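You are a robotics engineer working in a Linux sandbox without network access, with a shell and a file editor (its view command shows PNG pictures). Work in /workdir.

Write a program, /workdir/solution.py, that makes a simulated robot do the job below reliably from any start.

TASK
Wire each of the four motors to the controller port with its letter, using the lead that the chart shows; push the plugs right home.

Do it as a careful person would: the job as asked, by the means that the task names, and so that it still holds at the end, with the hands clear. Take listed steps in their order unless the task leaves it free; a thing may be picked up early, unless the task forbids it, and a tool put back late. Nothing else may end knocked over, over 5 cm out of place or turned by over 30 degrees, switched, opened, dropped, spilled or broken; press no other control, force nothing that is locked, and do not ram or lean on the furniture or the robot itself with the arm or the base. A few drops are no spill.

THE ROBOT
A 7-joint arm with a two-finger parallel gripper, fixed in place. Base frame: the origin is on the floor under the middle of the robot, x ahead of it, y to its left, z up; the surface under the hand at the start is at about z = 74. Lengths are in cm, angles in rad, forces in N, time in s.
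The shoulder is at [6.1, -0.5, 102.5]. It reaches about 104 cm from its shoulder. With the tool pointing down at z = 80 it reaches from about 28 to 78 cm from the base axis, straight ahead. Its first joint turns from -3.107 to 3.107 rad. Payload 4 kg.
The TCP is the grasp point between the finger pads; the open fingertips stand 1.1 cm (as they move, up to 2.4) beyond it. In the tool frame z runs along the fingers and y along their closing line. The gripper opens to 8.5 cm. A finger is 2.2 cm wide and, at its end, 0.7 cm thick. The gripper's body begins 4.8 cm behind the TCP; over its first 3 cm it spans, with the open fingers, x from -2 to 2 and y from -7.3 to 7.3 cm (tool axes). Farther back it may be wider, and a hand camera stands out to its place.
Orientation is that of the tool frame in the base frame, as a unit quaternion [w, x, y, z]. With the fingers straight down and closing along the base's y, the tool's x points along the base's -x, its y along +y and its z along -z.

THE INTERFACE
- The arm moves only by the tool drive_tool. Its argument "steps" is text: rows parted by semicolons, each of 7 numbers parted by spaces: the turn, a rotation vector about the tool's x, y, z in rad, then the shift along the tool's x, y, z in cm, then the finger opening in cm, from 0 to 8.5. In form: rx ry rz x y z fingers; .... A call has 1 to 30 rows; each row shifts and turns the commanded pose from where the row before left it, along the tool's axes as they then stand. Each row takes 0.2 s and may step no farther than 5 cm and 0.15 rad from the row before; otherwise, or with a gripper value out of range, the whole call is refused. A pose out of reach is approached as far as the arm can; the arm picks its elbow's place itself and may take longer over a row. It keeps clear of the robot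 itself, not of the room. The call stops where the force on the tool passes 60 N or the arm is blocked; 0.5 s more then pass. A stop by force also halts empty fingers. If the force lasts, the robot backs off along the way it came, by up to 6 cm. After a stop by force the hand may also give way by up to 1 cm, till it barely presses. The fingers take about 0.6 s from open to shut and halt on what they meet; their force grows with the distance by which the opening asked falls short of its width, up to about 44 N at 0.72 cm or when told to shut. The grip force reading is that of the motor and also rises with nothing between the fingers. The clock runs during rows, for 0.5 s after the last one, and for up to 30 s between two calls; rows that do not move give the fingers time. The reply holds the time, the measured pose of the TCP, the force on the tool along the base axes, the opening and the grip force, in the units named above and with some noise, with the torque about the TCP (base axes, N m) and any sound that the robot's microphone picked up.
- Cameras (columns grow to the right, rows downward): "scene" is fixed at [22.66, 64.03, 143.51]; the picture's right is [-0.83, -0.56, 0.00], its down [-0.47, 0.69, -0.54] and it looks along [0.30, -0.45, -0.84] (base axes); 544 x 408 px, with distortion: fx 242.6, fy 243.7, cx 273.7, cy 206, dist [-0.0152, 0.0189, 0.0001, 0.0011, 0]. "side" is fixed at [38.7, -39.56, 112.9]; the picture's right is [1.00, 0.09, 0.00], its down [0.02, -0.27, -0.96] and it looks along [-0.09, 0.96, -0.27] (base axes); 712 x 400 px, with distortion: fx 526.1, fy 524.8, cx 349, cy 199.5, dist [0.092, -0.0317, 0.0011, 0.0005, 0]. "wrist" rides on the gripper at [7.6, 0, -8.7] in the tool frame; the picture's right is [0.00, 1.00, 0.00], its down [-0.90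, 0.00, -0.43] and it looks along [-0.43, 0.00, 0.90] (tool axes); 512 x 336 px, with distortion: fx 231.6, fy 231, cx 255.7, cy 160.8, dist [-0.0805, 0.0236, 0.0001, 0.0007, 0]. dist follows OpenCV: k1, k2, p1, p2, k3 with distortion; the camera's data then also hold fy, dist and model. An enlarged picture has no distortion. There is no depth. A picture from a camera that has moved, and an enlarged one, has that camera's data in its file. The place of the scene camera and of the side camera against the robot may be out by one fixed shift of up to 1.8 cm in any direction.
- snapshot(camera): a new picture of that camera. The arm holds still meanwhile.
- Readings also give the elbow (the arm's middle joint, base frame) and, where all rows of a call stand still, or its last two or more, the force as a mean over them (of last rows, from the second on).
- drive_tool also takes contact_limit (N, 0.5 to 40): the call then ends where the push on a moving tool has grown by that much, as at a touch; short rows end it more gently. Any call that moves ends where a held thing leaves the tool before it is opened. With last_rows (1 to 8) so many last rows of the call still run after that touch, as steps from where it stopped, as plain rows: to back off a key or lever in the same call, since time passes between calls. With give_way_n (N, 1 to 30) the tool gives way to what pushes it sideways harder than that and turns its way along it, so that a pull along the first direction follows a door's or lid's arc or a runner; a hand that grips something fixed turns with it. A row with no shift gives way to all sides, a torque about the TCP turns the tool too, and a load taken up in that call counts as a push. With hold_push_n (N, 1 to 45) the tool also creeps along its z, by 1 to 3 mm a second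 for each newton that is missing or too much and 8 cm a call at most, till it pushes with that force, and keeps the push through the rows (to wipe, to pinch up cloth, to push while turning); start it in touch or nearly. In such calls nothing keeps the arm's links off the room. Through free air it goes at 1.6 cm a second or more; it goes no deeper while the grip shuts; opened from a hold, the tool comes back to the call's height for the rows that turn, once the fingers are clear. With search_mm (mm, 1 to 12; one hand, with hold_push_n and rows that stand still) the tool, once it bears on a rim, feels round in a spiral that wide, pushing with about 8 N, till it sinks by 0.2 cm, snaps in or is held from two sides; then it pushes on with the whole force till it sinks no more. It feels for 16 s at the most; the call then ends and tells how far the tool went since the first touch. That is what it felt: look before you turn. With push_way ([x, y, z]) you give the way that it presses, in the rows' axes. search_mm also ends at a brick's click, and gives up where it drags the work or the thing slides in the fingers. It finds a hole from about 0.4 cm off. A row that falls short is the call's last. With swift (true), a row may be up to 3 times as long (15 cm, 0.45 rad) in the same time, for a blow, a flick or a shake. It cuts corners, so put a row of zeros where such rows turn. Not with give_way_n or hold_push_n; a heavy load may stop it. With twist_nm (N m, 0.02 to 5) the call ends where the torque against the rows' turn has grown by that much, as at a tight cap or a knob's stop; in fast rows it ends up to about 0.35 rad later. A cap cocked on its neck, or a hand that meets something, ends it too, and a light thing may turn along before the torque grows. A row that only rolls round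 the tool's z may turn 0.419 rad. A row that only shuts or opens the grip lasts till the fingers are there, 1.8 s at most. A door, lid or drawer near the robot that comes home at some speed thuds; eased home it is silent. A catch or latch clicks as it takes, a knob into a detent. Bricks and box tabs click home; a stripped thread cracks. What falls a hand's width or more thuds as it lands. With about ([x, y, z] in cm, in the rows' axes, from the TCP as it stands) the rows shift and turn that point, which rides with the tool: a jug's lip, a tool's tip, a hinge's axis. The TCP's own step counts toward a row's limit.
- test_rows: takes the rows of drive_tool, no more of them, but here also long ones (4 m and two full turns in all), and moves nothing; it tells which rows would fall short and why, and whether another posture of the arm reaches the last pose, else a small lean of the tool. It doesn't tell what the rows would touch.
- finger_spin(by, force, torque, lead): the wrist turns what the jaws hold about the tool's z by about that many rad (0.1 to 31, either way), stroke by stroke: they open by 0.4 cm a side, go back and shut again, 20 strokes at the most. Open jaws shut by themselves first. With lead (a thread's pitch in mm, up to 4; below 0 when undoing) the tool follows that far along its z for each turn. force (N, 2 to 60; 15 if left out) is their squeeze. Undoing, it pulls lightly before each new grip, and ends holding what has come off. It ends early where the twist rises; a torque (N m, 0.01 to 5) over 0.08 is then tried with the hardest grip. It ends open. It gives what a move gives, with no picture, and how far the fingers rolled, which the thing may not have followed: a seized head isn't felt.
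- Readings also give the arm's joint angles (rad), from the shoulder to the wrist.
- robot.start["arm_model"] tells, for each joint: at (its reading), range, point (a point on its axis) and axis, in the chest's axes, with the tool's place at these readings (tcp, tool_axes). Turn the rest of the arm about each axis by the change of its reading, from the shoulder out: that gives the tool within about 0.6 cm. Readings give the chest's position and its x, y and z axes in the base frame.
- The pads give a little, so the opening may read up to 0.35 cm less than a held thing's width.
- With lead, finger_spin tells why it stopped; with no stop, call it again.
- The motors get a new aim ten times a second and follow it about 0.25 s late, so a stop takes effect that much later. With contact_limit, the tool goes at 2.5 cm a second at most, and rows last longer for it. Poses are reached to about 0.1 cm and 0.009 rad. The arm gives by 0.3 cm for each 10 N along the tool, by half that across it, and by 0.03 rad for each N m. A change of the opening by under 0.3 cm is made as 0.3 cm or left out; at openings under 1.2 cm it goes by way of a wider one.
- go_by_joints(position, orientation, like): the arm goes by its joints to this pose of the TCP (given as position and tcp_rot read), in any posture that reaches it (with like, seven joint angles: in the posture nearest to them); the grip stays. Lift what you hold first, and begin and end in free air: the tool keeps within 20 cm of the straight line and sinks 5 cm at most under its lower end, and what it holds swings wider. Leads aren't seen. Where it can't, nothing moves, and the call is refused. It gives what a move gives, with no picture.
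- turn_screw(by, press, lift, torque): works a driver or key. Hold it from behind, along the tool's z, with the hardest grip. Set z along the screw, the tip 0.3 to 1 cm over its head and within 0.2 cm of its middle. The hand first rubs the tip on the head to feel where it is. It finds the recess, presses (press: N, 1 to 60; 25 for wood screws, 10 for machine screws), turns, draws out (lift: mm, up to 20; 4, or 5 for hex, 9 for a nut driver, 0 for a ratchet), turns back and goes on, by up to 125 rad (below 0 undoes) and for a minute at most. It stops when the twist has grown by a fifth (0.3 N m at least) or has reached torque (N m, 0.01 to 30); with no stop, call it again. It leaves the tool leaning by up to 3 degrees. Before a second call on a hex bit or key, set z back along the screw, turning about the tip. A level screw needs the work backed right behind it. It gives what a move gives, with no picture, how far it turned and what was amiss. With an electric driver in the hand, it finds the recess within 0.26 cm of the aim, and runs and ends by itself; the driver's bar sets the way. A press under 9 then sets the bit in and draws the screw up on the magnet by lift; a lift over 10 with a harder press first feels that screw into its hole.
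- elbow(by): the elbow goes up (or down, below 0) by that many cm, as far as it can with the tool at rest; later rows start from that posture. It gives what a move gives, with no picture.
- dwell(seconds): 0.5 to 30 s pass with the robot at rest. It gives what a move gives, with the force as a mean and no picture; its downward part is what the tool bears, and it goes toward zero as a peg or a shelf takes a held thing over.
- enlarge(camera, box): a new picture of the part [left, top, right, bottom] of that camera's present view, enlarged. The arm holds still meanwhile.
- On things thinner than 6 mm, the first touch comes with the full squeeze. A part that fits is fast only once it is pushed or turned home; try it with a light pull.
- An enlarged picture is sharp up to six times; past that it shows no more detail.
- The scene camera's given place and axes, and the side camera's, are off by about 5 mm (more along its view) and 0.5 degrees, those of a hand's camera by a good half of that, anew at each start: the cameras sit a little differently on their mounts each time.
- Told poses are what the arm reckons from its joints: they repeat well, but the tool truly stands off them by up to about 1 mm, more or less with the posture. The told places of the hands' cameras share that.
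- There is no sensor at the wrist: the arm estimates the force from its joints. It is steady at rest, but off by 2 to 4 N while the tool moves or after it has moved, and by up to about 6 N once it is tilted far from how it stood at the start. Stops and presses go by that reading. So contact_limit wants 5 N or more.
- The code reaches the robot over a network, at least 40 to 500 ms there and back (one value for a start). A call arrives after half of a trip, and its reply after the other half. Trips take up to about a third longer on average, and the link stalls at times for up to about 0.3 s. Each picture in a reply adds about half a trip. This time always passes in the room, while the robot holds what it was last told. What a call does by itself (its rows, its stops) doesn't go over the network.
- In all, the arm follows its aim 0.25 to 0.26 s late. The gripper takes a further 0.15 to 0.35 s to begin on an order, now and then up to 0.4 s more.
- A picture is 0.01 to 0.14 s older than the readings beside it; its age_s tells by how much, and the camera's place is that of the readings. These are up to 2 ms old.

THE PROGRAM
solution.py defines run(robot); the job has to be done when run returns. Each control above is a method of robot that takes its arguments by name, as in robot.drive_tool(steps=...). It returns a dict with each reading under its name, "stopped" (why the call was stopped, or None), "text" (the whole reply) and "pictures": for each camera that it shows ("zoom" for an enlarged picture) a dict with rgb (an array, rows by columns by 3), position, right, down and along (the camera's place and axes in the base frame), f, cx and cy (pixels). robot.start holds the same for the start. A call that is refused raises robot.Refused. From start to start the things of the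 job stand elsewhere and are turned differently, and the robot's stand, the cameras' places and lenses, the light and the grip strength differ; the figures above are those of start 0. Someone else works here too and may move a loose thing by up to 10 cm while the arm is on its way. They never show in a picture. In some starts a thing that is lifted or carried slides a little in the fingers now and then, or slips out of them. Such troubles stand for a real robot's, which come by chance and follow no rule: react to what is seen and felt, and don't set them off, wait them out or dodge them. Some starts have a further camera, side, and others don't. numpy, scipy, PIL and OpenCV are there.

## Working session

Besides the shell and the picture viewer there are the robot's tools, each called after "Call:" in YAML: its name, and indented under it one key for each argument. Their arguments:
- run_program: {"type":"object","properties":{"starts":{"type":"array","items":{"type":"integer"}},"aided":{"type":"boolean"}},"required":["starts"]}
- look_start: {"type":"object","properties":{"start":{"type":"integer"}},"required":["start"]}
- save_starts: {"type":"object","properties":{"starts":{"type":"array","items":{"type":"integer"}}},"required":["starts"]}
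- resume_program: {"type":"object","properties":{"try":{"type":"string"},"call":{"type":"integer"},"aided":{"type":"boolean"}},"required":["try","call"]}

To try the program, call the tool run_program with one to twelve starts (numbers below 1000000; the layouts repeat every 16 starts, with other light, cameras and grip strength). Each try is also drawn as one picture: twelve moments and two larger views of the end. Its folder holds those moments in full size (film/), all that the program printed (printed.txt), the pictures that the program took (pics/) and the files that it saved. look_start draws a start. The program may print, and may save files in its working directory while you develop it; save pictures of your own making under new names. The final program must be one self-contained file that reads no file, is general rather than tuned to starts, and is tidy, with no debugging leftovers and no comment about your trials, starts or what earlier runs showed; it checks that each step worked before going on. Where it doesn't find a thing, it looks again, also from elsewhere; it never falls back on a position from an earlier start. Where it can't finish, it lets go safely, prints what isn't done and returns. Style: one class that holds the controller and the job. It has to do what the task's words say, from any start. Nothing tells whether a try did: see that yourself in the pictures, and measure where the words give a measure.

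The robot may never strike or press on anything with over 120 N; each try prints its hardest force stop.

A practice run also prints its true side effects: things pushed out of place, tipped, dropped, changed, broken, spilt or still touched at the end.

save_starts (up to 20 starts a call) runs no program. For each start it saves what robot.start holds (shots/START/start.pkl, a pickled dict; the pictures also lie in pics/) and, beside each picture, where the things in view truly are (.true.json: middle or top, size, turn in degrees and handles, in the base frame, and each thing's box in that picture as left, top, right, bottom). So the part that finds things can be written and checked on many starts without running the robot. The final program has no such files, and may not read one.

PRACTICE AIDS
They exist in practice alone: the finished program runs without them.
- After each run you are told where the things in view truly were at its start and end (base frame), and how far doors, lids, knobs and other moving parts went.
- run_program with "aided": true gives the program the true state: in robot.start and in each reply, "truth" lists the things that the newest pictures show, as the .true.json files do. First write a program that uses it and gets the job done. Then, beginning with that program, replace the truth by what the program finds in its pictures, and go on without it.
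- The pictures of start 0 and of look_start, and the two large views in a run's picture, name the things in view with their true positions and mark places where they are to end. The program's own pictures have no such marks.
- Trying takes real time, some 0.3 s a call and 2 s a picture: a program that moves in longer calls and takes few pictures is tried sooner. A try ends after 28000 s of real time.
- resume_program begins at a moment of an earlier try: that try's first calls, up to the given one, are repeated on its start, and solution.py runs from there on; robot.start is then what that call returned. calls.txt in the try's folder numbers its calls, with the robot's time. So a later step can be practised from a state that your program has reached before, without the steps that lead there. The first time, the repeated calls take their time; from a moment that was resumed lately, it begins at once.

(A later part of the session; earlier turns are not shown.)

```bash
cd /workdir && cat src/b_plug.py
```

```text
# ---------------------------------------------------------------------------- plugs

BODY = np.array([2.6, 1.6, 1.2])
BEVEL = 0.125
TIP = np.array([0.9, 1.1, 0.55])
TIP_BEVEL = 0.07
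BODY_MIDDLE = np.array([-BODY[0] / 2, 0.0, 0.0])
SLEEVE = 0.7
LEAD_LENGTH = 35.0


def box_points(low, high, step):
    return lattice(*(np.linspace(a, b, int(np.ceil((b - a) / step)) + 1) for a, b in zip(low, high))).reshape(-1, 3)


def tint_of(view, colour):
    """How much of a colour each pixel has; it falls steeply at the edge of a thing of that colour."""
    if (colour, "tint") not in view:
        red, green, blue = cv2.split(cv2.GaussianBlur(view["rgb"].astype(np.float32), (0, 0), 0.9))
        view[colour, "tint"] = np.maximum(0, {
            "red": red - np.maximum(green, blue), "green": green - np.maximum(red, blue),
            "blue": blue - np.maximum(red, green), "yellow": np.minimum(red, green) - blue,
            "white": np.minimum(np.minimum(red, green), blue)}[colour])
    return view[colour, "tint"]


def box_outline(eye, middle, size, bevel):
    """Points on the outline of a rounded box as seen from the eye, and their outward normals."""
    core = size / 2 - bevel
    points, normals = [], []
    for axis, signs in itertools.product(range(3), itertools.product((-1, 1), repeat=2)):
        others = [(axis + 1) % 3, (axis + 2) % 3]
        facing = np.array(signs) * (eye - middle)[others] > core[others]
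        if facing[0] != facing[1]:
            edge = np.zeros((int(core[axis] * (10 if axis == 0 else 24)) + 2, 3))
            edge[:, others] = np.array(signs) * core[others]
            edge[:, axis] = np.linspace(-0.95, 0.95, len(edge)) * core[axis]
            normal = unit(np.cross(np.eye(3)[axis], edge[0] + middle - eye))
            normal *= np.sign(normal @ edge[0])
            points.append(edge + middle + bevel * normal)
            normals.append(np.tile(normal, (len(edge), 1)))
    return np.concatenate(points), np.concatenate(normals)


def in_line_with(eye, points, middle, size):
    """Whether the lines of sight to the points pass through a box."""
    ways = points - eye + 1e-9
    near, far = np.sort([(middle - size / 2 - eye) / ways, (middle + size / 2 - eye) / ways], axis=0)
    return near.max(axis=1) < far.min(axis=1)


def plug_outline(view, plug, colour):
    """For the body and for the tip: its colour, and points and normals where it stands against the ground."""
    eye = local(plug, view["pose"][0])
    tip_middle, cable = TIP[0] / 2 * EX, np.array([2.4, SLEEVE + 0.16, SLEEVE + 0.1])
    body, tip = box_outline(eye, BODY_MIDDLE, BODY, BEVEL), box_outline(eye, tip_middle, TIP, TIP_BEVEL)
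    hidden = [in_line_with(eye, body[0], -(BODY[0] + cable[0] / 2) * EX, cable)
              | (in_line_with(eye, body[0], tip_middle, TIP + 0.15) & (eye[0] > 0)),
              in_line_with(eye, tip[0], BODY_MIDDLE, BODY + 0.06)]
    shown = [~out & in_view(view, place(plug, part[0]), 3) for part, out in zip((body, tip), hidden)]
    return [(paint, part[0][keep], part[1][keep]) for paint, part, keep in zip((colour, "white"), (body, tip), shown)]


def find_edges(view, paint, points, normals, reach):
    """How far along each normal the paint ends, and how clearly (0 to 1)."""
    offsets = np.linspace(-reach, reach, 41)
    spots = points[:, None] + offsets[:, None] * normals[:, None]
    image = tint_of(view, paint)
    before, after = (sample(view, image, spots + side * normals[:, None]) for side in (-0.025, 0.025))
    drop = np.nan_to_num(before - after) * np.sqrt(np.maximum(before - after, 0) / (before + 20))
    best = (drop * np.exp(-0.7 * (offsets / reach) ** 2)).argmax(axis=1)
    peak = drop[np.arange(len(best)), best]
    weights = np.maximum(drop - 0.6 * peak[:, None], 0) * (np.abs(offsets - offsets[best, None]) < 0.05) + 1e-9
    return weights @ offsets / weights.sum(axis=1), np.clip(peak / 15, 0, 1) ** 2


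def fit_plug(views, colour, guess, spread, reaches=(0.4, 0.25, 0.12, 0.08), gripped=False):
    """The plug's pose that best fits the views, and the share of its outline that they bear out.

    spread is how far the guess may be out: shifts and turns of the body's middle, in its own axes.
    The pads hide a little of a gripped plug's sides, so then the body's width is left open.
    """
    spread = np.array([*spread, 0.1 if gripped else 0.002])
    middle = chain(guess, (BODY_MIDDLE, np.eye(3)))

    def pose_at(change):
        return chain(nudged(middle, change), (-BODY_MIDDLE, np.eye(3)))

    def gaps(change):
        narrowed = points - change[6] * np.outer(sides, EY)
        return ((place(pose_at(change), narrowed) - eyes) * planes).sum(axis=1)

    def residuals(change, scale):
        gap = gaps(change) / scale
        return np.concatenate([np.sqrt(weights) * gap / np.sqrt(1 + 0.3 * gap ** 2), change / spread])

    change = np.zeros(7)
    for reach in reaches:
        plug, found = pose_at(change), []
        for view in views:
            for paint, points, normals in plug_outline(view, plug, colour):
                sides = np.round(normals[:, 1]) * (paint == colour)
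                spots, ways = place(plug, points - change[6] * np.outer(sides, EY)), normals @ plug[1].T
                offsets, weights = find_edges(view, paint, spots, ways, reach)
                sight = spots - view["pose"][0]
                planes = ways - sight * ((offsets + (ways * sight).sum(axis=1)) / (sight ** 2).sum(axis=1))[:, None]
                found.append((points, sides, np.broadcast_to(view["pose"][0], sight.shape), planes, weights))
        points, sides, eyes, planes, weights = map(np.concatenate, zip(*found))
        if weights.sum() < 10:
            return guess, 0.0
        change = least_squares(residuals, change, args=(reach / 4,), x_scale=spread, max_nfev=20).x
    return pose_at(change), float(np.mean(weights * np.exp(-(gaps(change) / 0.04) ** 2)))


def cover(views, paints, points):
    """For each point, the share of the views showing it in which it has one of the paints."""
    seen = sum(in_view(view, points).astype(np.float32) for view in views)
    return sum(sample(view, mask_of(view, paint), points) for view in views for paint in paints) / np.maximum(seen, 1)


def lying(middle, yaw, pitch=0.0):
    """The pose of a plug, from the middle of its body."""
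    return chain((middle, turn(yaw * EZ) @ turn(pitch * EY)), (-BODY_MIDDLE, np.eye(3)))


def levelled(plug):
    return lying(place(plug, BODY_MIDDLE), heading(plug[1][:, 0]))


def likeness(views, colour, middles, yaws):
    """For each middle and yaw, how far the views show a body with a cable behind and a white tip in front."""
    def share(paints, low, high):
        spots = np.einsum("yij,pj->ypi", turn(np.outer(yaws, EZ)), box_points(low, high, 0.4) - BODY_MIDDLE)
        return cover(views, paints, middles[:, None, None] + spots).mean(axis=2)

    body, tip = ([-2.4, -0.65, 0.4], [-0.2, 0.65, 0.4]), ([0.5, -0.35, 0.27], [0.8, 0.35, 0.27])
    return (1.4 * share([colour], *body) + 0.6 * share(COLOURS, *body) - share([colour], *tip) + share(["white"], *tip)
            + share([colour], [-4.0, -0.12, 0], [-2.9, 0.12, 0]))


def spot_plugs(views, colour, frame, xs, ys):
    """Rough poses of the plugs of a colour that lie on a patch of the bench, the likeliest first."""
    cells = place(frame, lattice(xs, ys, [0.7])[:, :, 0])
    step = xs[1] - xs[0]
    own = np.uint8(cover(views, [colour], cells) > 0.45)
    other = np.uint8(cover(views, [c for c in COLOURS if c != colour], cells) > 0.1)
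    hidden = cv2.morphologyEx(own, cv2.MORPH_CLOSE, disc(0.9 / step)) & cv2.dilate(other, disc(3))
    thick = cv2.morphologyEx(own | hidden, cv2.MORPH_OPEN, disc(1.0 / step))
    yaws, found = np.radians(np.arange(0, 360, 7.5)), []
    for pixels in blobs(thick, 1.6 / step ** 2):
        area = len(pixels) * step ** 2
        if area > 16:
            continue
        pixels = pixels[np.all(pixels % round(0.2 / step) == 0, axis=1)]
        middles = cells[pixels[:, 1], pixels[:, 0]] - 0.1 * EZ
        scores = likeness(views, colour, middles, yaws)
        for least in (2.1, 3.0)[:1 + (area > 7)]:
            best, way = np.unravel_index(scores.argmax(), scores.shape)
            if scores[best, way] > least:
                found.append((scores[best, way], lying(middles[best], yaws[way])))
            scores[np.linalg.norm(middles - middles[best], axis=1) < 1.3] = 0
    return [plug for _, plug in sorted(found, key=lambda pair: -pair[0])]


def crowding(views, colour, plug):
    """The shares of a plug's top, and of the fingers' room beside it, that cables or other plugs take up."""
    level = levelled(plug)
    others = [c for c in COLOURS if c != colour]
    top = place(level, box_points([-2.6, -0.7, 0.75], [0.6, 0.7, 0.75], 0.1))
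    sides = []
    for side in (-1, 1):
        room = box_points([-2.9, 0.9, -0.35], [-0.3, 2.15, -0.35], 0.1) * [1, side, 1]
        apart = ~in_line_with(local(level, views[-1]["pose"][0]), room, BODY_MIDDLE, BODY + [3, 1.2, 0.4])
        room = place(level, room)
        sides.append(np.mean((cover(views, others, room) > 0.7) | apart & (cover(views, [colour], room) > 0.7)))
    return np.mean(cover(views, others, top) > 0.7), max(sides)


def cable_grips(views, colour, frame, xs, ys):
    """Poses along a lead, x with the cable, where there is room for a finger on both sides."""
    cells = place(frame, lattice(xs, ys, [0.25])[:, :, 0])
    points = cells[cover(views, [colour], cells) > 0.45]
    beside = box_points([-1.4, 0.75, 0], [1.4, 2.0, 0], 0.15)
    beside = np.concatenate([beside, beside * [1, -1, 1]])
    grips = []
    for point in points[::max(1, len(points) // 200)]:
        near = points[np.linalg.norm(points - point, axis=1) < 1.3]
        if len(near) * (xs[1] - xs[0]) ** 2 > 0.5:
            grip = near.mean(axis=0), turn(heading(long_axis(near[:, :2])) * EZ)
            if cover(views, COLOURS, place(grip, beside)).mean() < 0.02:
                grips.append(grip)
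    return grips


def front_gap(view, colour, socket):
    """How far the body of a plug that points into the socket stands off its face, or None."""
    sight = unit(place(socket, [0, 0, BODY[2] / 2]) - view["pose"][0]) @ socket[1]
    shoulder = np.array([-BEVEL, 0, BODY[2] / 2 - BEVEL]) + BEVEL * unit(np.array([-sight[2], 0, sight[0]]))
    points = place(socket, shoulder + np.outer(np.linspace(-0.45, 0.45, 10), EY) - 0.45 * EX)
    offsets, weights = find_edges(view, colour, points, np.tile(socket[1][:, 0], (len(points), 1)), 0.85)
    return 0.45 - np.median(offsets) if np.median(weights) > 0.3 else None


# ---------------------------------------------------------------------------- the hand

FINGER_END, FINGER_HALF = 2.4, 1.1
WIDE, AJAR = 8.5, 2.6
LEANS = (0.25, 0.12, 0.36, 0.0)
SNAG = 10
ROUNDS = 40

# Heights above the bench: of a carried plug, of one whose whole lead hangs clear, and of the free hand.
CARRY_Z, HOIST_Z, TRAVEL_Z = 8.5, 44.0, 14.0

# How far from the middle of the rail a plug is clear of all wired leads, and how far out it is set aside.
OUTSIDE, ASIDE = 29.0, 44.0

BENCH_GRID = np.arange(-42, 0.5, 0.1), np.arange(-62, 62, 0.1)

# For each try at a socket: how far above the estimate to aim, and how hard to push.
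PUSHES = ((0.0, 27), (-0.11, 27), (0.11, 30), (0.0, 35), (-0.22, 32), (0.22, 32))

# Two postures with the wrist turned over, which leave the last joint room to both sides.
# The first joint counts from the way to the hand.
POSTURES = np.array([[-0.75, 0.56, -1.1, 2.0, -2.1, -0.9, -1.06], [0.75, 0.56, 1.1, 2.0, 2.1, -0.9, 1.06]])


def hand_hull(opening):
    """Points that fill out the gripper and its camera, in the tool's frame."""
    parts = [box_points([4.5, -2.7, -12], [10.6, 2.7, -7], 1.0), box_points([-4.3, -4.3, -12], [4.3, 4.3, -9], 1.0)]
    for z in np.arange(FINGER_END, -9, -0.7):
        deep = np.interp(z, [-3, -1], [2.0, FINGER_HALF])
        wide = np.interp(z, [-6, -2.3, -1, 1.5, 2.4], [6.9, *(opening / 2 + np.array([3.5, 1.8, 1.5, 0.8]))])
        parts.append(box_points([-deep, -wide, z], [deep, wide, z], 0.7))
    return np.concatenate(parts)


def grasp_of(plug, lean, over_cable=False):
    """The hand's pose for taking a plug by its sides, with its front left free."""
    yaw = heading(plug[1][:, 0])
    middle = place(plug, BODY_MIDDLE)
    ahead = BODY[0] / 2 - 0.42 - FINGER_END * np.sin(lean) - FINGER_HALF * np.cos(lean)
    lowest = max(BENCH_Z + (0.42 if over_cable else 0.15), middle[2] - BODY[2] / 2 - 0.1)
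    height = lowest + FINGER_END * np.cos(lean) + FINGER_HALF * abs(np.sin(lean))
    return np.array([*middle[:2], height]) + ahead * turn(yaw * EZ)[:, 0], hand_down(yaw, lean)


def is_sound(held):
    """Whether a plug that lies so in the hand can still be pushed home."""
    corner, tool_way = local(held, [-FINGER_HALF, 0, FINGER_END]), local((np.zeros(3), held[1]), EZ)
    return corner[0] < -0.12 and corner[2] < 0.5 and -0.03 < tool_way[0] < 0.45


def yaw_of(rotation):
    return heading(rotation[:, 1]) - np.pi / 2
```

```bash
cd /workdir && cat src/c_job.py
```

```text
class Wiring:
    """Drives the arm and wires the motors."""

    def __init__(self, robot):
        self.robot = robot
        self.reading = robot.start
        self.opening = WIDE
        self.lens = robot.start["pictures"]["wrist"]
        self.told_camera = chain(inverse(self.hand), self.view_of(self.lens)["pose"])
        self.camera = self.told_camera
        self.posture = 0
        self.heard = []
        self.rail = None
        self.sockets = {}
        self.letters = {}
        self.pairs = {}
        self.home = {}
        self.overview = []
        self.setbacks = dict.fromkeys(COLOURS, 0)

    # ------------------------------------------------------------------------ moving

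    @property
    def hand(self):
        w, x, y, z = self.reading["tcp_rot"]
        return np.array(self.reading["position"], float), Rotation.from_quat([x, y, z, w]).as_matrix()

    def rows_through(self, poses, step=4.5, swing=0.14):
        """Rows for straight moves through the poses; the hand never turns by way of facing the robot."""
        back = (heading(self.rail[1][:, 0]) if self.rail else 0.0) - np.pi
        rows, last = [], self.hand
        for goal in poses:
            start = last
            yaws = [wrap(yaw_of(pose[1]), back) for pose in (start, goal)]
            level, level_goal = (turn(-yaw * EZ) @ pose[1] for yaw, pose in zip(yaws, (start, goal)))
            tilt, spin, shift = turn_between(level, level_goal), yaws[1] - yaws[0], goal[0] - start[0]
            count = int(max(np.linalg.norm(shift) / step, (abs(spin) + np.linalg.norm(tilt)) / swing)) + 1
            for share in np.arange(1, count + 1) / count:
                pose = start[0] + share * shift, turn((yaws[0] + share * spin) * EZ) @ level @ turn(share * tilt)
                rows.append([*turn_between(last[1], pose[1]), *local(last, pose[0]), self.opening])
                last = pose
        return rows

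    @staticmethod
    def text_of(rows):
        return "; ".join(" ".join(f"{value:.5f}" for value in row) for row in rows)

    def drive(self, rows, **options):
        """Runs the rows and tells whether they ran to their end."""
        for first in range(0, len(rows), 30):
            self.reading = self.robot.drive_tool(steps=self.text_of(rows[first:first + 30]), **options)
            self.heard += [sound for sound in ("snap", "pop") if sound in str(self.reading.get("heard"))]
            if self.reading["stopped"]:
                return False
        return True

    def move(self, *poses, step=4.5, **options):
        return self.drive(self.rows_through(poses, step), **options) and self.is_at(poses[-1], 0.6, 0.05)

    def is_at(self, pose, distance, angle):
        position, rotation = self.hand
        return (np.linalg.norm(pose[0] - position) < distance
                and np.linalg.norm(turn_between(rotation, pose[1])) < angle)

    def settle(self, pose, distance, **options):
        """Moves to the pose and corrects what is left over."""
        for _ in range(3):
            if not self.move(pose, **options):
                return False
            if self.is_at(pose, distance, 0.015):
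                break
        return True

    def ease(self, *poses):
        """Moves slowly through the poses; backs off where a lead holds the hand, and tries that stretch once more."""
        for pose in poses:
            for _ in range(2):
                start, width = self.hand[0], self.reading["width"]
                if self.drive(self.rows_through([pose], 1.5), contact_limit=SNAG):
                    break
                if self.reading["width"] < width / 2:
                    return False
                back = start - self.hand[0]
                self.move(shifted(self.hand, back * 2.5 / max(2.5, np.linalg.norm(back))), step=1)
            else:
                return False
        return self.is_at(poses[-1], 0.8, 0.08)

    def set_fingers(self, opening):
        self.opening = opening
        self.drive([[0, 0, 0, 0, 0, 0, opening]] * 2)

    def can_reach(self, *poses):
        rows = self.rows_through(poses, step=20, swing=0.7)
        return "short" not in self.robot.test_rows(steps=self.text_of(rows))["text"]

    def over_rail(self, x, y, z, lean=0.0):
        """A pose of the hand, given in the rail's frame."""
        return chain(self.rail, (np.array([x, y, z]), hand_down(0.0, lean)))

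    def travel(self, pose):
        """Takes the empty hand to a pose, by a way that stays above the rail and the leads."""
        low = [end for end in (self.hand, pose) if end[0][2] < BENCH_Z + TRAVEL_Z - 0.3]
        return self.move(*(raised(end, TRAVEL_Z) for end in low), pose)

    def let_go(self):
        """Opens the fingers and draws the hand up, working it free of any cable that clings to it."""
        self.set_fingers(AJAR)
        self.move(shifted(self.hand, 0.6 * EZ))
        for sidestep in ([2, 0, 0], [-3, 2, 0], [0, -4, 0], [0, 0, 0]):
            if self.hand[0][2] > BENCH_Z + TRAVEL_Z or self.ease(raised(self.hand, TRAVEL_Z)):
                return
            self.ease(shifted(self.hand, self.rail[1] @ sidestep))

    def take_posture(self, posture):
        """Changes the arm's posture, high above the bench."""
        for lean in (0.25, 0.0, 0.5):
            position, rotation = self.over_rail(-12, 0, 36, lean)
            self.travel((position, self.hand[1]))
            x, y, z, w = Rotation.from_matrix(rotation).as_quat()
            like = POSTURES[posture] + heading(position) * np.eye(7)[0]
            try:
                self.reading = self.robot.go_by_joints(
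                    position=position.tolist(), orientation=[w, x, y, z], like=like.tolist())
                self.posture = posture
                return
            except self.robot.Refused:
                continue

    # ------------------------------------------------------------------------ looking

    @staticmethod
    def view_of(picture):
        axes = np.array([picture["right"], picture["down"], picture["along"]], float).T
        pose = np.array(picture["position"], float), Rotation.from_matrix(axes).as_matrix()
        return {"rgb": np.array(picture["rgb"], np.uint8), "pose": pose, "f": picture["f"],
                "centre": np.array([picture["cx"], picture["cy"]])}

    def enlarge(self, camera, box=None):
        height, width = self.robot.start["pictures"][camera]["rgb"].shape[:2]
        reply = self.robot.enlarge(camera=camera, box=[int(v) for v in box or (0, 0, width, height)])
        view = self.view_of(reply["pictures"]["zoom"])
        if camera == "wrist":
            view["hand"] = chain(view["pose"], inverse(self.told_camera))
            view["pose"] = chain(view["hand"], self.camera)
        return view

    def look_at(self, points):
        """A picture from the hand, enlarged as far as the points allow."""
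        seen = local(chain(self.hand, self.camera), np.reshape(points, (-1, 3)))
        xy = np.clip(seen[:, :2] / np.maximum(seen[:, 2:], 1), -1.3, 1.3)
        square = (xy ** 2).sum(axis=1, keepdims=True)
        k1, k2 = self.lens.get("dist", (0, 0))[:2]
        uv = [self.lens["cx"], self.lens["cy"]] + self.lens["f"] * xy * (1 + k1 * square + k2 * square ** 2)
        size = np.array(self.lens["rgb"].shape[1::-1])
        half = size / 2 * np.clip((np.ptp(uv, axis=0) / size).max(), 1 / 6, 1)
        middle = np.clip((uv.min(axis=0) + uv.max(axis=0)) / 2, half, size - half)
        return self.enlarge("wrist", [*(middle - half), *(middle + half)])

    def facing(self, point, distance, yaw, lean):
        """The hand's pose from which its camera looks straight at a point."""
        rotation = self.rail[1] @ hand_down(yaw, lean)
        return point - rotation @ place(self.camera, distance * EZ), rotation

    # ------------------------------------------------------------------------ the rail

    def find_rail(self):
        """Finds the rail roughly, from the fixed cameras or else by looking round with the hand."""
        position, rotation = self.hand
        self.move((np.array([*position[:2], max(position[2], BENCH_Z + 36)]), rotation))
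        places = [("scene", None), ("wrist", None), ("side", None)] + [("wrist", way) for way in (0.8, 0.0, -0.8, 1.5)]
        for camera, way in places:
            if camera not in self.robot.start["pictures"]:
                continue
            if way is not None:
                self.move((turn(way * EZ) @ [48, 0, BENCH_Z + 38], hand_down(way - 0.3, 0.3)))
            self.rail = rail_from_brackets(self.enlarge(camera))
            if self.rail and 35 < np.linalg.norm(self.rail[0][:2]) < 100:
                self.take_posture(0)
                self.travel(self.over_rail(-6, 0, 32))
                self.rail = rail_from_brackets(self.enlarge("wrist"))
                if self.rail:
                    return
        raise RuntimeError("the rail was not found")

    def measure_rail(self):
        """Measures the sockets and the hand camera's place, and reads the sockets' letters."""
        sightings, scores = [], {index: [] for index in range(len(SOCKETS))}
        rounds = [[(0.0, 0.4, 21), (0.45, 0.55, 19), (-0.45, 0.2, 20)], [(0.2, 0.3, 24), (-0.2, 0.5, 22)]]
        for angles in rounds:
            for group in (MOTORS[:2], PORTS, MOTORS[2:]):
                for yaw, lean, distance in angles:
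                    self.travel(self.facing(place(self.rail, SOCKETS[list(group)].mean(axis=0)), distance, yaw, lean))
                    reach = 2.0 if len(sightings) < 4 else 1.0
                    corners = box_points([0, -0.9 - reach, -2.2 - reach], [0, 0.9 + reach, 2.2 + reach], 9)
                    view = self.look_at(place(self.rail, SOCKETS[list(group), None] + corners))
                    for index in group:
                        sightings += self.sight_socket(view, index, reach, scores[index])
                    if sightings:
                        self.adjust(sightings)
            read = [assign_letters([np.mean(scores[i] or [np.zeros(4)], axis=0) for i in group])
                    for group in (MOTORS, PORTS)]
            if all(read) and len({index for index, _, _ in sightings}) >= 7 and len(sightings) >= 14:
                self.letters = dict(zip(MOTORS + PORTS, read[0] + read[1]))
                return
        raise RuntimeError("the sockets and their letters were not made out")

    def sight_socket(self, view, index, reach, scores):
        """The sighting of a socket in a view, if any; the scores of its letter are added to scores."""
        rotation, is_motor = self.rail[1], index in MOTORS
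        pixel = find_socket(view, place(self.rail, SOCKETS[index]), rotation, is_motor, reach)
        if pixel is None:
            return []
        middle = on_plane(view, pixel, self.rail[0], rotation[:, 0])
        middle[2] += (MOTOR_LETTER_Z if is_motor else PORT_LETTER_Z) - SOCKETS[index, 2]
        span = np.arange(-0.85, 0.85, 0.025)
        patch = sample(view, grey_of(view), face_points(middle, rotation, span, span))
        scores.append(read_last_letter(-patch if is_motor else patch))
        return [(index, view["hand"], local((np.zeros(3), view["pose"][1]), rays(view, pixel)))]

    def adjust(self, sightings):
        """Fits the rail's pose, each socket's place and the camera's mount to the sightings."""
        rail = np.array([*self.rail[0][:2], BENCH_Z]), self.rail[1]
        spread = np.array([2, 2, 0.05, 0.05] + [0.4] * 3 + [0.006] * 3 + [0.04] * 9)
        groups = np.array([0, 0, 1, 1, 1, 1, 2, 2])

        def unpack(x):
            frame = nudged(rail, np.array([*x[:3], 0, 0, x[3]]))
            return frame, nudged(self.told_camera, x[4:10]), place(frame, SOCKETS + x[10:].reshape(3, 3)[groups])

        def residuals(x):
            _, camera, sockets = unpack(x)
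            seen = np.array([local(chain(hand, camera), sockets[index]) for index, hand, _ in sightings])
            misses = (seen[:, :2] - seen[:, 2:] * [ray[:2] for _, _, ray in sightings]).ravel() / 0.02
            return np.concatenate([misses / (1 + 0.1 * misses ** 2) ** 0.25, x / spread])

        self.rail, self.camera, sockets = unpack(least_squares(residuals, np.zeros(19), x_scale=spread).x)
        self.sockets = {index: (socket, self.rail[1]) for index, socket in enumerate(sockets)}

    def read_chart(self):
        """Reads which lead goes with which letter, and so finds each lead's pair of sockets."""
        for x, y, z, lean in ((0, 0, 37, 0.55), (-3, 10, 38, 0.5), (-3, -10, 38, 0.5), (-10, 0, 34, 0.7)):
            self.travel(self.over_rail(x, y, z, lean))
            view = self.enlarge("wrist")
            marks = chart_marks(view, self.rail)
            if marks is None:
                continue
            view = self.look_at(view["pose"][0] + 30 * rays(view, marks))
            bars = chart_bars(view, self.rail)
            if bars is None:
                continue
            scores = []
            for ends in bars:
                wider = ends.mean(axis=0) + 2.9 * (ends - ends.mean(axis=0))
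                close = self.look_at(view["pose"][0] + 30 * rays(view, wider))
                scores.append(read_chart_row(close, *project(close, view["pose"][0] + 30 * rays(view, ends))))
            letters = assign_letters(scores)
            if letters:
                self.pairs = {colour: sorted(index for index in self.letters if self.letters[index] == letter)
                              for colour, letter in zip(COLOURS, letters)}
                return
        raise RuntimeError("the chart was not read")
```

```bash
cd /workdir && cat src/d_work.py src/z_run.py
```

```text
    # ------------------------------------------------------------------------ choosing a plug

    def filled(self, colour):
        return [index for index in self.pairs[colour] if index in self.home]

    def empty(self, colour):
        return [index for index in self.pairs[colour] if index not in self.home]

    def span(self, colour):
        """The least and the greatest y of a lead's sockets."""
        return np.sort(SOCKETS[self.pairs[colour], 1])

    def y_of(self, plug):
        return local(self.rail, plug[0])[1]

    def loose_plugs(self, views, colour):
        """The plugs of a lead that are not in a socket, from left to right."""
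        plugs = spot_plugs(views, colour, self.rail, *BENCH_GRID)
        eye = views[0]["pose"][0]
        for index in self.filled(colour):
            way = unit(place(self.sockets[index], BODY_MIDDLE) - eye)
            plugs = [p for p in plugs if np.linalg.norm(np.cross(place(p, BODY_MIDDLE) - eye, way)) > 1.3]
        return sorted(plugs[:len(self.empty(colour))], key=self.y_of, reverse=True)

    def survey(self):
        """The loose plugs of each unfinished lead; looks from further places while some are missing."""
        loose = {colour: [] for colour in filter(self.empty, COLOURS)}
        height, width = self.lens["rgb"].shape[:2]
        self.opening, self.overview = WIDE, []
        for x, y in ((-12, 0), (-14, 24), (-14, -24), (-22, 0)):
            self.travel(self.over_rail(x, y, 31))
            views = [self.enlarge("wrist", (left * width, 0, (left + 0.54) * width, 0.64 * height)) for left in (0, 0.46)]
            self.overview += views
            for colour in loose:
                if len(loose[colour]) < len(self.empty(colour)):
                    loose[colour] = max(loose[colour], self.loose_plugs(views, colour), key=len)
            if sum(map(len, loose.values())) == len(SOCKETS) - len(self.home):
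                break
        return loose

    def is_clear(self, hand):
        """Whether the hand can come down to a pose without meeting the rail or a seated plug."""
        x, y, z = local(self.rail, place(hand, hand_hull(AJAR))).T
        beside = np.abs(y) < 29.5
        top = np.select([x > 5, beside & (x > 0.9), beside & (x > -0.25), beside & (x > -0.8)], [30, 9.0, 7.2, 1.5])
        for index in self.home:
            top = np.maximum(top, 5.0 * ((x > -4.5) & (np.abs(y - SOCKETS[index, 1]) < 1.0)))
        return bool(np.all(z > top - 0.3))

    def farthest_lead(self, loose):
        """The lead that lies outermost on the side away from its sockets, and so has to cross the others."""
        lead_over = {}
        for colour, plugs in loose.items():
            away = -np.sign(self.span(colour).sum())
            own = [away * self.y_of(plug) for plug in plugs]
            others = [away * self.y_of(plug) for other in loose if other != colour for plug in loose[other]]
            if not self.filled(colour) and own and np.mean(own) > 6:
                lead_over[colour] = max(own) - max(others, default=0) + 6
        return max((colour for colour in lead_over if lead_over[colour] > 0), key=lead_over.get, default=None)

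    def burial(self, colour, loose):
        """How much it would hinder the loose plugs of other leads if this one were wired over them."""
        low, high = self.span(colour)
        cost = 0
        for other in loose.keys() - {colour}:
            nested = low < self.span(other).mean() < high and np.ptp(self.span(other)) < high - low
            cost += sum(low - 3.5 < self.y_of(plug) < high + 3.5 for plug in loose[other]) * (1 if nested else 3)
        return cost

    def trouble(self, colour, plug):
        """How much speaks against taking a plug where it lies."""
        awkward = not (34 < np.linalg.norm(plug[0][:2]) < 82 and self.is_clear(grasp_of(plug, LEANS[0])))
        top, beside = crowding(self.overview[:2], colour, plug)
        return 2.5 * self.setbacks[colour] + 5 * awkward + min(7, 50 * top + 5 * beside)

    def moves(self, loose):
        """All that could be done next: its cost, the lead, the plug, its socket if any, and the plug's ways."""
        crosser = self.farthest_lead(loose)
        if crosser:
            away = -np.sign(self.span(crosser).sum())
            port = min(self.pairs[crosser], key=lambda index: abs(SOCKETS[index, 1]))
            plugs = sorted(loose[crosser], key=lambda plug: -away * self.y_of(plug))
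            for rank, plug in enumerate(plugs):
                cost = self.trouble(crosser, plug) + 9 * rank + 14 * (len(loose) > 1)
                yield cost, crosser, plug, port, self.ways_over(plug, port) + [self.way_in(port)]
            if len(loose) > 1 and away * self.y_of(plugs[0]) < OUTSIDE:
                ways = [[self.plug_at(-13, away * y, CARRY_Z - 2)] for y in (ASIDE, ASIDE - 5)]
                yield self.trouble(crosser, plugs[0]), crosser, plugs[0], None, ways
            else:
                loose = {colour: plugs for colour, plugs in loose.items() if colour != crosser}
        for colour in sorted(loose.keys() - {crosser}):
            sockets, plugs = self.empty(colour), loose[colour]
            cost = 4 * (len(sockets) - len(plugs)) + (0 if self.filled(colour) else 2 + self.burial(colour, loose))
            if not plugs:
                yield cost + 12 + 2.5 * self.setbacks[colour], colour, None, None, []
            if len(plugs) == 1:
                sockets = [min(sockets, key=lambda index: abs(SOCKETS[index, 1] - self.y_of(plugs[0])))]
            trip = np.mean([SOCKETS[index, 1] - self.y_of(plug) for index, plug in zip(sockets, plugs)] or [0])
            for side, (index, plug) in enumerate(zip(sockets, plugs)):
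                trails = len(plugs) == 2 and (trip > 0) == (side == 1)
                detour = (0.02 + 0.1 * trails) * abs(trip)
                yield cost + detour + self.trouble(colour, plug), colour, plug, index, [self.way_in(index)]

    def free_spots(self, colour):
        """Places in front of the rail that a loose plug of a lead can reach, and the room around each."""
        xs, ys = np.arange(-24, -1, 0.2), np.arange(-50, 50, 0.2)
        cells = place(self.rail, lattice(xs, ys, [BODY[2] / 2])[:, :, 0])
        taken = cover(self.overview, [c for c in COLOURS if c != colour], cells) > 0.2
        room = 0.2 * cv2.distanceTransform(np.uint8(~taken), cv2.DIST_L2, 5)
        usable = (np.abs(xs + 12.5) < 4.5)[:, None] & (np.abs(ys) < ASIDE)
        for index in self.filled(colour):
            usable &= np.abs(np.linalg.norm(cells - self.sockets[index][0], axis=2) - 19) < 8
        return cells[usable], np.minimum(room[usable], 4.0)

    # ------------------------------------------------------------------------ the ways of a plug

    def plug_at(self, x, y, z, nose_up=0.0):
        """The pose of a plug that points at the rail, given in the rail's frame."""
        return chain(self.rail, lying(np.array([x, y, z]), 0.0, -nose_up))

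    def before(self, index, gap, rise=0.0):
        """The pose of a plug whose tip stands off a socket."""
        return chain(self.sockets[index], (np.array([-TIP[0] - gap, 0, rise]), np.eye(3)))

    def lifted(self, plug):
        """A plug's pose when it has been lifted above the leads and is clear of the rail."""
        return raised(shifted(plug, -max(0.0, local(self.rail, plug[0])[0] + 4) * self.rail[1][:, 0]), CARRY_Z)

    def way_in(self, index):
        return [raised(self.before(index, 3.5), CARRY_Z), self.before(index, 1.8)]

    def ways_over(self, plug, index):
        """Ways that draw a lead out sideways, hoist it over the others and lay its far plug down beyond them."""
        side = np.sign(self.y_of(plug))
        out = side * np.clip(abs(self.y_of(plug)), 39, ASIDE)
        return [[self.plug_at(-13, out, CARRY_Z), self.plug_at(-13, out, HOIST_Z, nose_up),
                 self.plug_at(-11, -37 * side, HOIST_Z, nose_up), self.plug_at(-11, -37 * side, HOIST_Z - 9, nose_up),
                 self.plug_at(-9, -14 * side, 20), *self.way_in(index)] for nose_up in (0.45, 0.8)]

    def plan(self, plug, ways):
        """The lean with which the arm can take the plug, and the first way that it can then go; or None."""
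        leans = [lean for lean in LEANS if self.is_clear(grasp_of(plug, lean))]
        swing = wrap(heading(plug[1][:, 0]) - heading(plug[0]))
        for posture in (self.posture, int(swing < 0)) if leans else ():
            if posture != self.posture:
                self.take_posture(posture)
            for way, lean in itertools.product(ways, leans):
                grasp = grasp_of(plug, lean)
                path = [self.lifted(plug), *way, chain(way[-1], (3.8 * EX, np.eye(3)))]
                if self.can_reach(shifted(grasp, 9 * EZ), grasp, *(chain(p, chain(inverse(plug), grasp)) for p in path)):
                    return lean, way
        return None

    def carry(self, held, way):
        """Takes the held plug along a way; only where its lead hangs clear does it go at full pace."""
        self.move(shifted(self.hand, 0.6 * EZ))
        last = chain(self.hand, held)
        for pose in (self.lifted(last), *way):
            hangs_clear = min(last[0][2], pose[0][2]) > BENCH_Z + HOIST_Z - 1
            goal, last = chain(pose, inverse(held)), pose
            if not (self.move(goal, step=2.2) if hangs_clear else self.ease(goal)):
                return False
        return self.is_holding()

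    # ------------------------------------------------------------------------ taking a plug

    def look_down_on(self, point, radius):
        return self.look_at(point + box_points([-radius, -radius, 0], [radius, radius, 0], 99))

    def measure_plug(self, colour, plug, lean):
        """A loose plug's pose from two close looks, and those views; None if it isn't there."""
        middle = place(plug, BODY_MIDDLE)
        self.opening = AJAR
        self.travel(shifted(grasp_of(plug, lean), 11 * EZ + 2 * plug[1][:, 0]))
        views = [self.look_down_on(middle, 4.2)]
        span = np.arange(-5, 5, 0.05)
        found = spot_plugs(views, colour, (np.array([*middle[:2], BENCH_Z]), np.eye(3)), span, span)
        closest = min(found, key=lambda p: np.linalg.norm(place(p, BODY_MIDDLE) - middle), default=None)
        if closest is None or closest[1][:, 0] @ plug[1][:, 0] < 0.85:
            return None
        plug, _ = fit_plug(views, colour, closest, [0.5, 0.5, 0.1, 0.2, 0.05, 0.3])
        if not self.is_clear(grasp_of(plug, lean)):
            return plug, views
        self.move(shifted(grasp_of(plug, lean), 5.5 * EZ))
        views.append(self.look_down_on(place(plug, BODY_MIDDLE), 2.6))
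        plug, quality = fit_plug(views, colour, plug, [0.5, 0.5, 0.4, 0.3, 0.15, 0.2])
        return (plug, views) if quality > 0.3 else None

    def look_at_held(self, held, beyond=0.0):
        corners = box_points([-BODY[0] - 0.5, -1, -0.8], [TIP[0] + beyond, 1, 0.6], 99)
        return self.look_at(place(chain(self.hand, held), corners))

    @staticmethod
    def held_in(view, colour, held, spread, reaches=(0.4, 0.25, 0.12, 0.08)):
        """The gripped plug's pose in the hand as the view shows it, and the share of its outline seen."""
        plug, quality = fit_plug([view], colour, chain(view["hand"], held), spread, reaches, gripped=True)
        return chain(inverse(view["hand"]), plug), quality

    def come_down(self, pose):
        """Lowers the open hand to a pose, unless it meets something first."""
        if self.move(shifted(pose, EZ), step=0.5, contact_limit=8):
            self.settle(pose, 0.12, step=0.25, contact_limit=8)
        return self.is_at(pose, 0.3, 0.04)

    def take(self, colour, plug, grasp):
        """Grips a plug; gives its pose in the hand, or None with the hand open and clear again."""
        if self.come_down(grasp):
            self.set_fingers(0.0)
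            if abs(self.reading["width"] - BODY[1]) < 0.15:
                square = lying(place(plug, BODY_MIDDLE), yaw_of(self.hand[1]), np.arcsin(-plug[1][2, 0]))
                held = chain(inverse(self.hand), square)
                held, quality = self.held_in(self.look_at_held(held), colour, held, (0.3, 0.4, 0.05, 0.002, 0.02, 0.01))
                if quality > 0.4 and is_sound(held):
                    return held
        self.let_go()
        return None

    def is_holding(self):
        return abs(self.reading["width"] - BODY[1]) < 0.25

    def still_held(self, view, colour, held):
        """The plug's pose in the hand after any slip, or None if it can't be made out."""
        options = [self.held_in(view, colour, held, (0.02, 0.05, 0.02, 0.002, 0.01, 0.01), (0.08,)),
                   self.held_in(view, colour, held, (0.3, 0.05, 0.3, 0.002, 0.2, 0.01), (0.7, 0.4, 0.2, 0.1, 0.08))]
        held, quality = options[options[1][1] > options[0][1] + 0.08]
        return held if quality > 0.4 else None

    def put_down(self, colour, held):
        """Lays the held plug on a free part of the bench and lets go."""
        if self.is_holding():
            spots, room = self.free_spots(colour)
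            middle = place(chain(self.hand, held), BODY_MIDDLE)
            spot = spots[np.argmax(room - 0.15 * np.linalg.norm(spots - middle, axis=1))]
            back = max(0.0, local(self.rail, middle)[0] + 4.5) * self.rail[1][:, 0]
            self.move(shifted(self.hand, -back), step=0.3, contact_limit=30)
            above = chain(self.plug_at(*local(self.rail, spot)[:2], CARRY_Z - 2), inverse(held))
            self.ease(shifted(self.hand, max(0.0, above[0][2] - self.hand[0][2]) * EZ), above)
            drop = place(chain(self.hand, held), BODY_MIDDLE)[2] - spot[2] - 0.15
            self.move(shifted(self.hand, -drop * EZ), step=0.4, contact_limit=8)
        self.let_go()

    # ------------------------------------------------------------------------ freeing a plug

    def cable_hand(self, grip):
        """The hand's pose for a grip on a cable, or None if the hand has no room there."""
        yaw = heading(grip[1][:, 0])
        yaw += np.pi * (grip[1][:, 0] @ self.rail[1][:, 0] < 0)
        hand = np.array([*grip[0][:2], BENCH_Z + FINGER_END + 0.08]), hand_down(yaw)
        return hand if self.is_clear(hand) else None

    def grip_cable(self, colour, grips):
        """Grips the cable at the first of the places where that works."""
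        tried = []
        for grip in grips:
            hand = self.cable_hand(grip)
            if len(tried) > 5 or hand is None or any(np.linalg.norm(grip[0] - other) < 2 for other in tried):
                continue
            tried.append(grip[0])
            if not self.can_reach(shifted(hand, 9 * EZ), hand):
                continue
            self.opening = AJAR - 0.4
            self.travel(shifted(hand, 9 * EZ))
            span = np.arange(-2.5, 2.5, 0.05)
            close = cable_grips([self.look_down_on(grip[0], 4)], colour, shifted(grip, -0.25 * EZ), span, span)
            hand = close and self.cable_hand(min(close, key=lambda other: np.linalg.norm(other[0] - grip[0])))
            if hand and self.move(shifted(hand, 6 * EZ)):
                if self.come_down(hand):
                    self.set_fingers(0.0)
                    if 0.1 < self.reading["width"] < 0.45:
                        return True
                self.let_go()
        return False

    def is_enclosed(self, point):
        """Whether a point lies within the loop of a wired lead."""
        x, y, _ = local(self.rail, point)
        spans = [self.span(colour) for colour in COLOURS if not self.empty(colour)]
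        return any(low - 1 < y < high + 1 and x > 0.5 * (high - low) - 25 for low, high in spans)

    def tug(self, colour, plug):
        """Draws a plug that can't be taken where it is, or isn't seen, into the open by its cable."""
        ends = [self.sockets[index][0] for index in self.filled(colour)]
        grips = [grip for grip in cable_grips(self.overview[:2], colour, self.rail, *BENCH_GRID)
                 if all(np.linalg.norm(grip[0] - end) > 11 for end in ends)]
        if not grips:
            return
        if plug is None:
            anchor = ends[0] if ends else place(self.rail, [-12, 0, 0])
            stuck = root = max((grip[0] for grip in grips), key=lambda point: np.linalg.norm(point - anchor))
        else:
            stuck, root = place(plug, BODY_MIDDLE), place(plug, -(BODY[0] + SLEEVE + 2) * EX)
        grips.sort(key=lambda grip: np.linalg.norm(grip[0] - root) + 8 * self.is_enclosed(grip[0]))
        if not self.grip_cable(colour, grips):
            return
        start = self.hand
        spots, room = self.free_spots(colour)
        shifts = (spots - stuck) * [1, 1, 0]
        lengths = np.linalg.norm(shifts, axis=1)
        outward = unit((start[0] - stuck) * [1, 1, 0] + 1e-6)
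        merit = room - 0.12 * np.abs(lengths - 7) + 1.5 * shifts @ outward / (lengths + 1) - 3 * (lengths < 3)
        merit -= np.maximum(0, np.abs(local(self.rail, start[0] + shifts)[:, 0] + 17) - 11)
        for end in ends:
            slack = LEAD_LENGTH - 1.3 * np.linalg.norm(start[0] - stuck)
            merit -= np.maximum(0, np.linalg.norm(start[0] + shifts - end, axis=1) - slack)
        shift = shifts[np.argmax(merit)]
        self.move(shifted(start, 0.6 * EZ))
        self.ease(shifted(start, 3 * EZ + 2.5 * outward * (plug is not None)), shifted(start, shift + 5.5 * EZ))
        self.move(raised(self.hand, FINGER_END + 0.8), step=0.5, contact_limit=8)
        self.let_go()

    # ------------------------------------------------------------------------ plugging in

    def locate_socket(self, view, index):
        """Puts a socket's place right from a close view of it."""
        middle, rotation = self.sockets[index]
        pixel = find_socket(view, middle, rotation, index in MOTORS, 0.4)
        if pixel is not None:
            eye, way = view["pose"][0], unit(rays(view, pixel))
            self.sockets[index] = eye + way * ((middle - eye) @ way), rotation

    def push(self, force):
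        """Pushes the held plug straight into the socket, up to a force; tells whether it snapped in."""
        snaps = self.heard.count("snap")
        self.move(shifted(self.hand, 3.5 * self.rail[1][:, 0]), step=0.12, contact_limit=force)
        return self.heard.count("snap") > snaps

    def plug_in(self, colour, held, index):
        """Lines the held plug up with a socket and pushes it home, or else lays it down."""
        for rise, force in PUSHES:
            if not self.is_at(chain(self.before(index, 1.8), inverse(held)), 0.4, 0.05):
                self.move(chain(self.before(index, 1.8), inverse(held)), step=0.4, contact_limit=30)
            view = self.look_at_held(held, 2.6)
            seen = self.still_held(view, colour, held) if self.is_holding() else None
            held = seen or held
            if seen is None or not is_sound(held):
                break
            self.locate_socket(view, index)
            self.settle(chain(self.before(index, 0.35, rise), inverse(held)), 0.05, step=0.4, contact_limit=SNAG)
            snapped = self.push(force)
            gap = front_gap(self.look_at_held(held), colour, self.sockets[index])
            if snapped or (gap is not None and gap < 0.02):
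                self.home[index] = colour
                self.let_go()
                return True
        self.put_down(colour, held)
        return False

    def convey(self, colour, plug, index, ways):
        """Takes a plug to its socket, or sets it aside if none is given; where it can't, it makes that easier."""
        planned = plug and self.plan(plug, ways)
        if not planned:
            self.tug(colour, plug)
            return False
        lean, way = planned
        measured = self.measure_plug(colour, plug, lean)
        if measured is None:
            if self.setbacks[colour] % 3 == 2:
                self.tug(colour, plug)
            return False
        plug, views = measured
        top, beside = crowding(views, colour, plug)
        grasp = grasp_of(plug, lean, over_cable=beside > 0.02)
        held = top < 0.05 and self.is_clear(grasp) and self.take(colour, plug, grasp)
        if not held:
            self.tug(colour, plug)
            return False
        arrived = self.carry(held, way)
        if arrived and index is not None:
            return self.plug_in(colour, held, index)
        self.put_down(colour, held)
        return arrived

    def standing_out(self, view, index):
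        """How far a plug stands out of its socket; None if it is gone."""
        colour, socket = self.home[index], self.sockets[index]
        top = place(socket, box_points([-2.4, -0.5, BODY[2] / 2], [-1.4, 0.5, BODY[2] / 2], 0.1))
        return (front_gap(view, colour, socket) or 0.0) if cover([view], [colour], top).mean() > 0.3 else None

    def inspect(self):
        """Looks at the seated plugs and pushes home any that stands out; tells whether all were in order."""
        self.heard.clear()
        faults = {}
        for group in (MOTORS[:2], PORTS, MOTORS[2:]):
            seated = [index for index in group if index in self.home]
            if seated:
                self.opening = WIDE
                self.travel(self.facing(place(self.rail, SOCKETS[list(group)].mean(axis=0)), 23, 0.0, 0.2))
                corners = box_points([-4, -1.5, 0], [1, 1.5, 0], 9)
                view = self.look_at(place(self.rail, SOCKETS[list(group), None] + corners))
                gaps = {index: self.standing_out(view, index) for index in seated}
                faults.update({index: gap for index, gap in gaps.items() if gap is None or gap > 0.2})
        for index, gap in faults.items():
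            colour = self.home.pop(index)
            if gap is not None:
                plug = self.before(index, gap - TIP[0])
                grasp = grasp_of(plug, LEANS[0])
                self.opening = AJAR
                self.travel(shifted(grasp, 4 * EZ))
                held = self.take(colour, plug, grasp)
                if held:
                    self.plug_in(colour, held, index)
        return not faults

    # ------------------------------------------------------------------------ the job

    def wire_all(self):
        self.find_rail()
        self.measure_rail()
        self.read_chart()
        for _ in range(ROUNDS):
            if len(self.home) == len(SOCKETS) or "pop" in self.heard:
                if self.inspect() and len(self.home) == len(SOCKETS):
                    return
                continue
            _, colour, plug, index, ways = min(self.moves(self.survey()), key=lambda move: move[0])
            self.setbacks[colour] = 0 if self.convey(colour, plug, index, ways) else self.setbacks[colour] + 1
        raise RuntimeError("no tries are left")

    def work(self):
        try:
            self.wire_all()
        except (RuntimeError, self.robot.Refused) as problem:
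            unfinished = list(filter(self.empty, COLOURS)) if self.pairs else COLOURS
            print(f"Not finished: {problem}. Leads that are not wired: {', '.join(unfinished) or 'none'}.")
            self.let_go()
        if self.rail:
            self.travel(self.over_rail(-10, 0, 28))


def run(robot):
    Wiring(robot).work()
```

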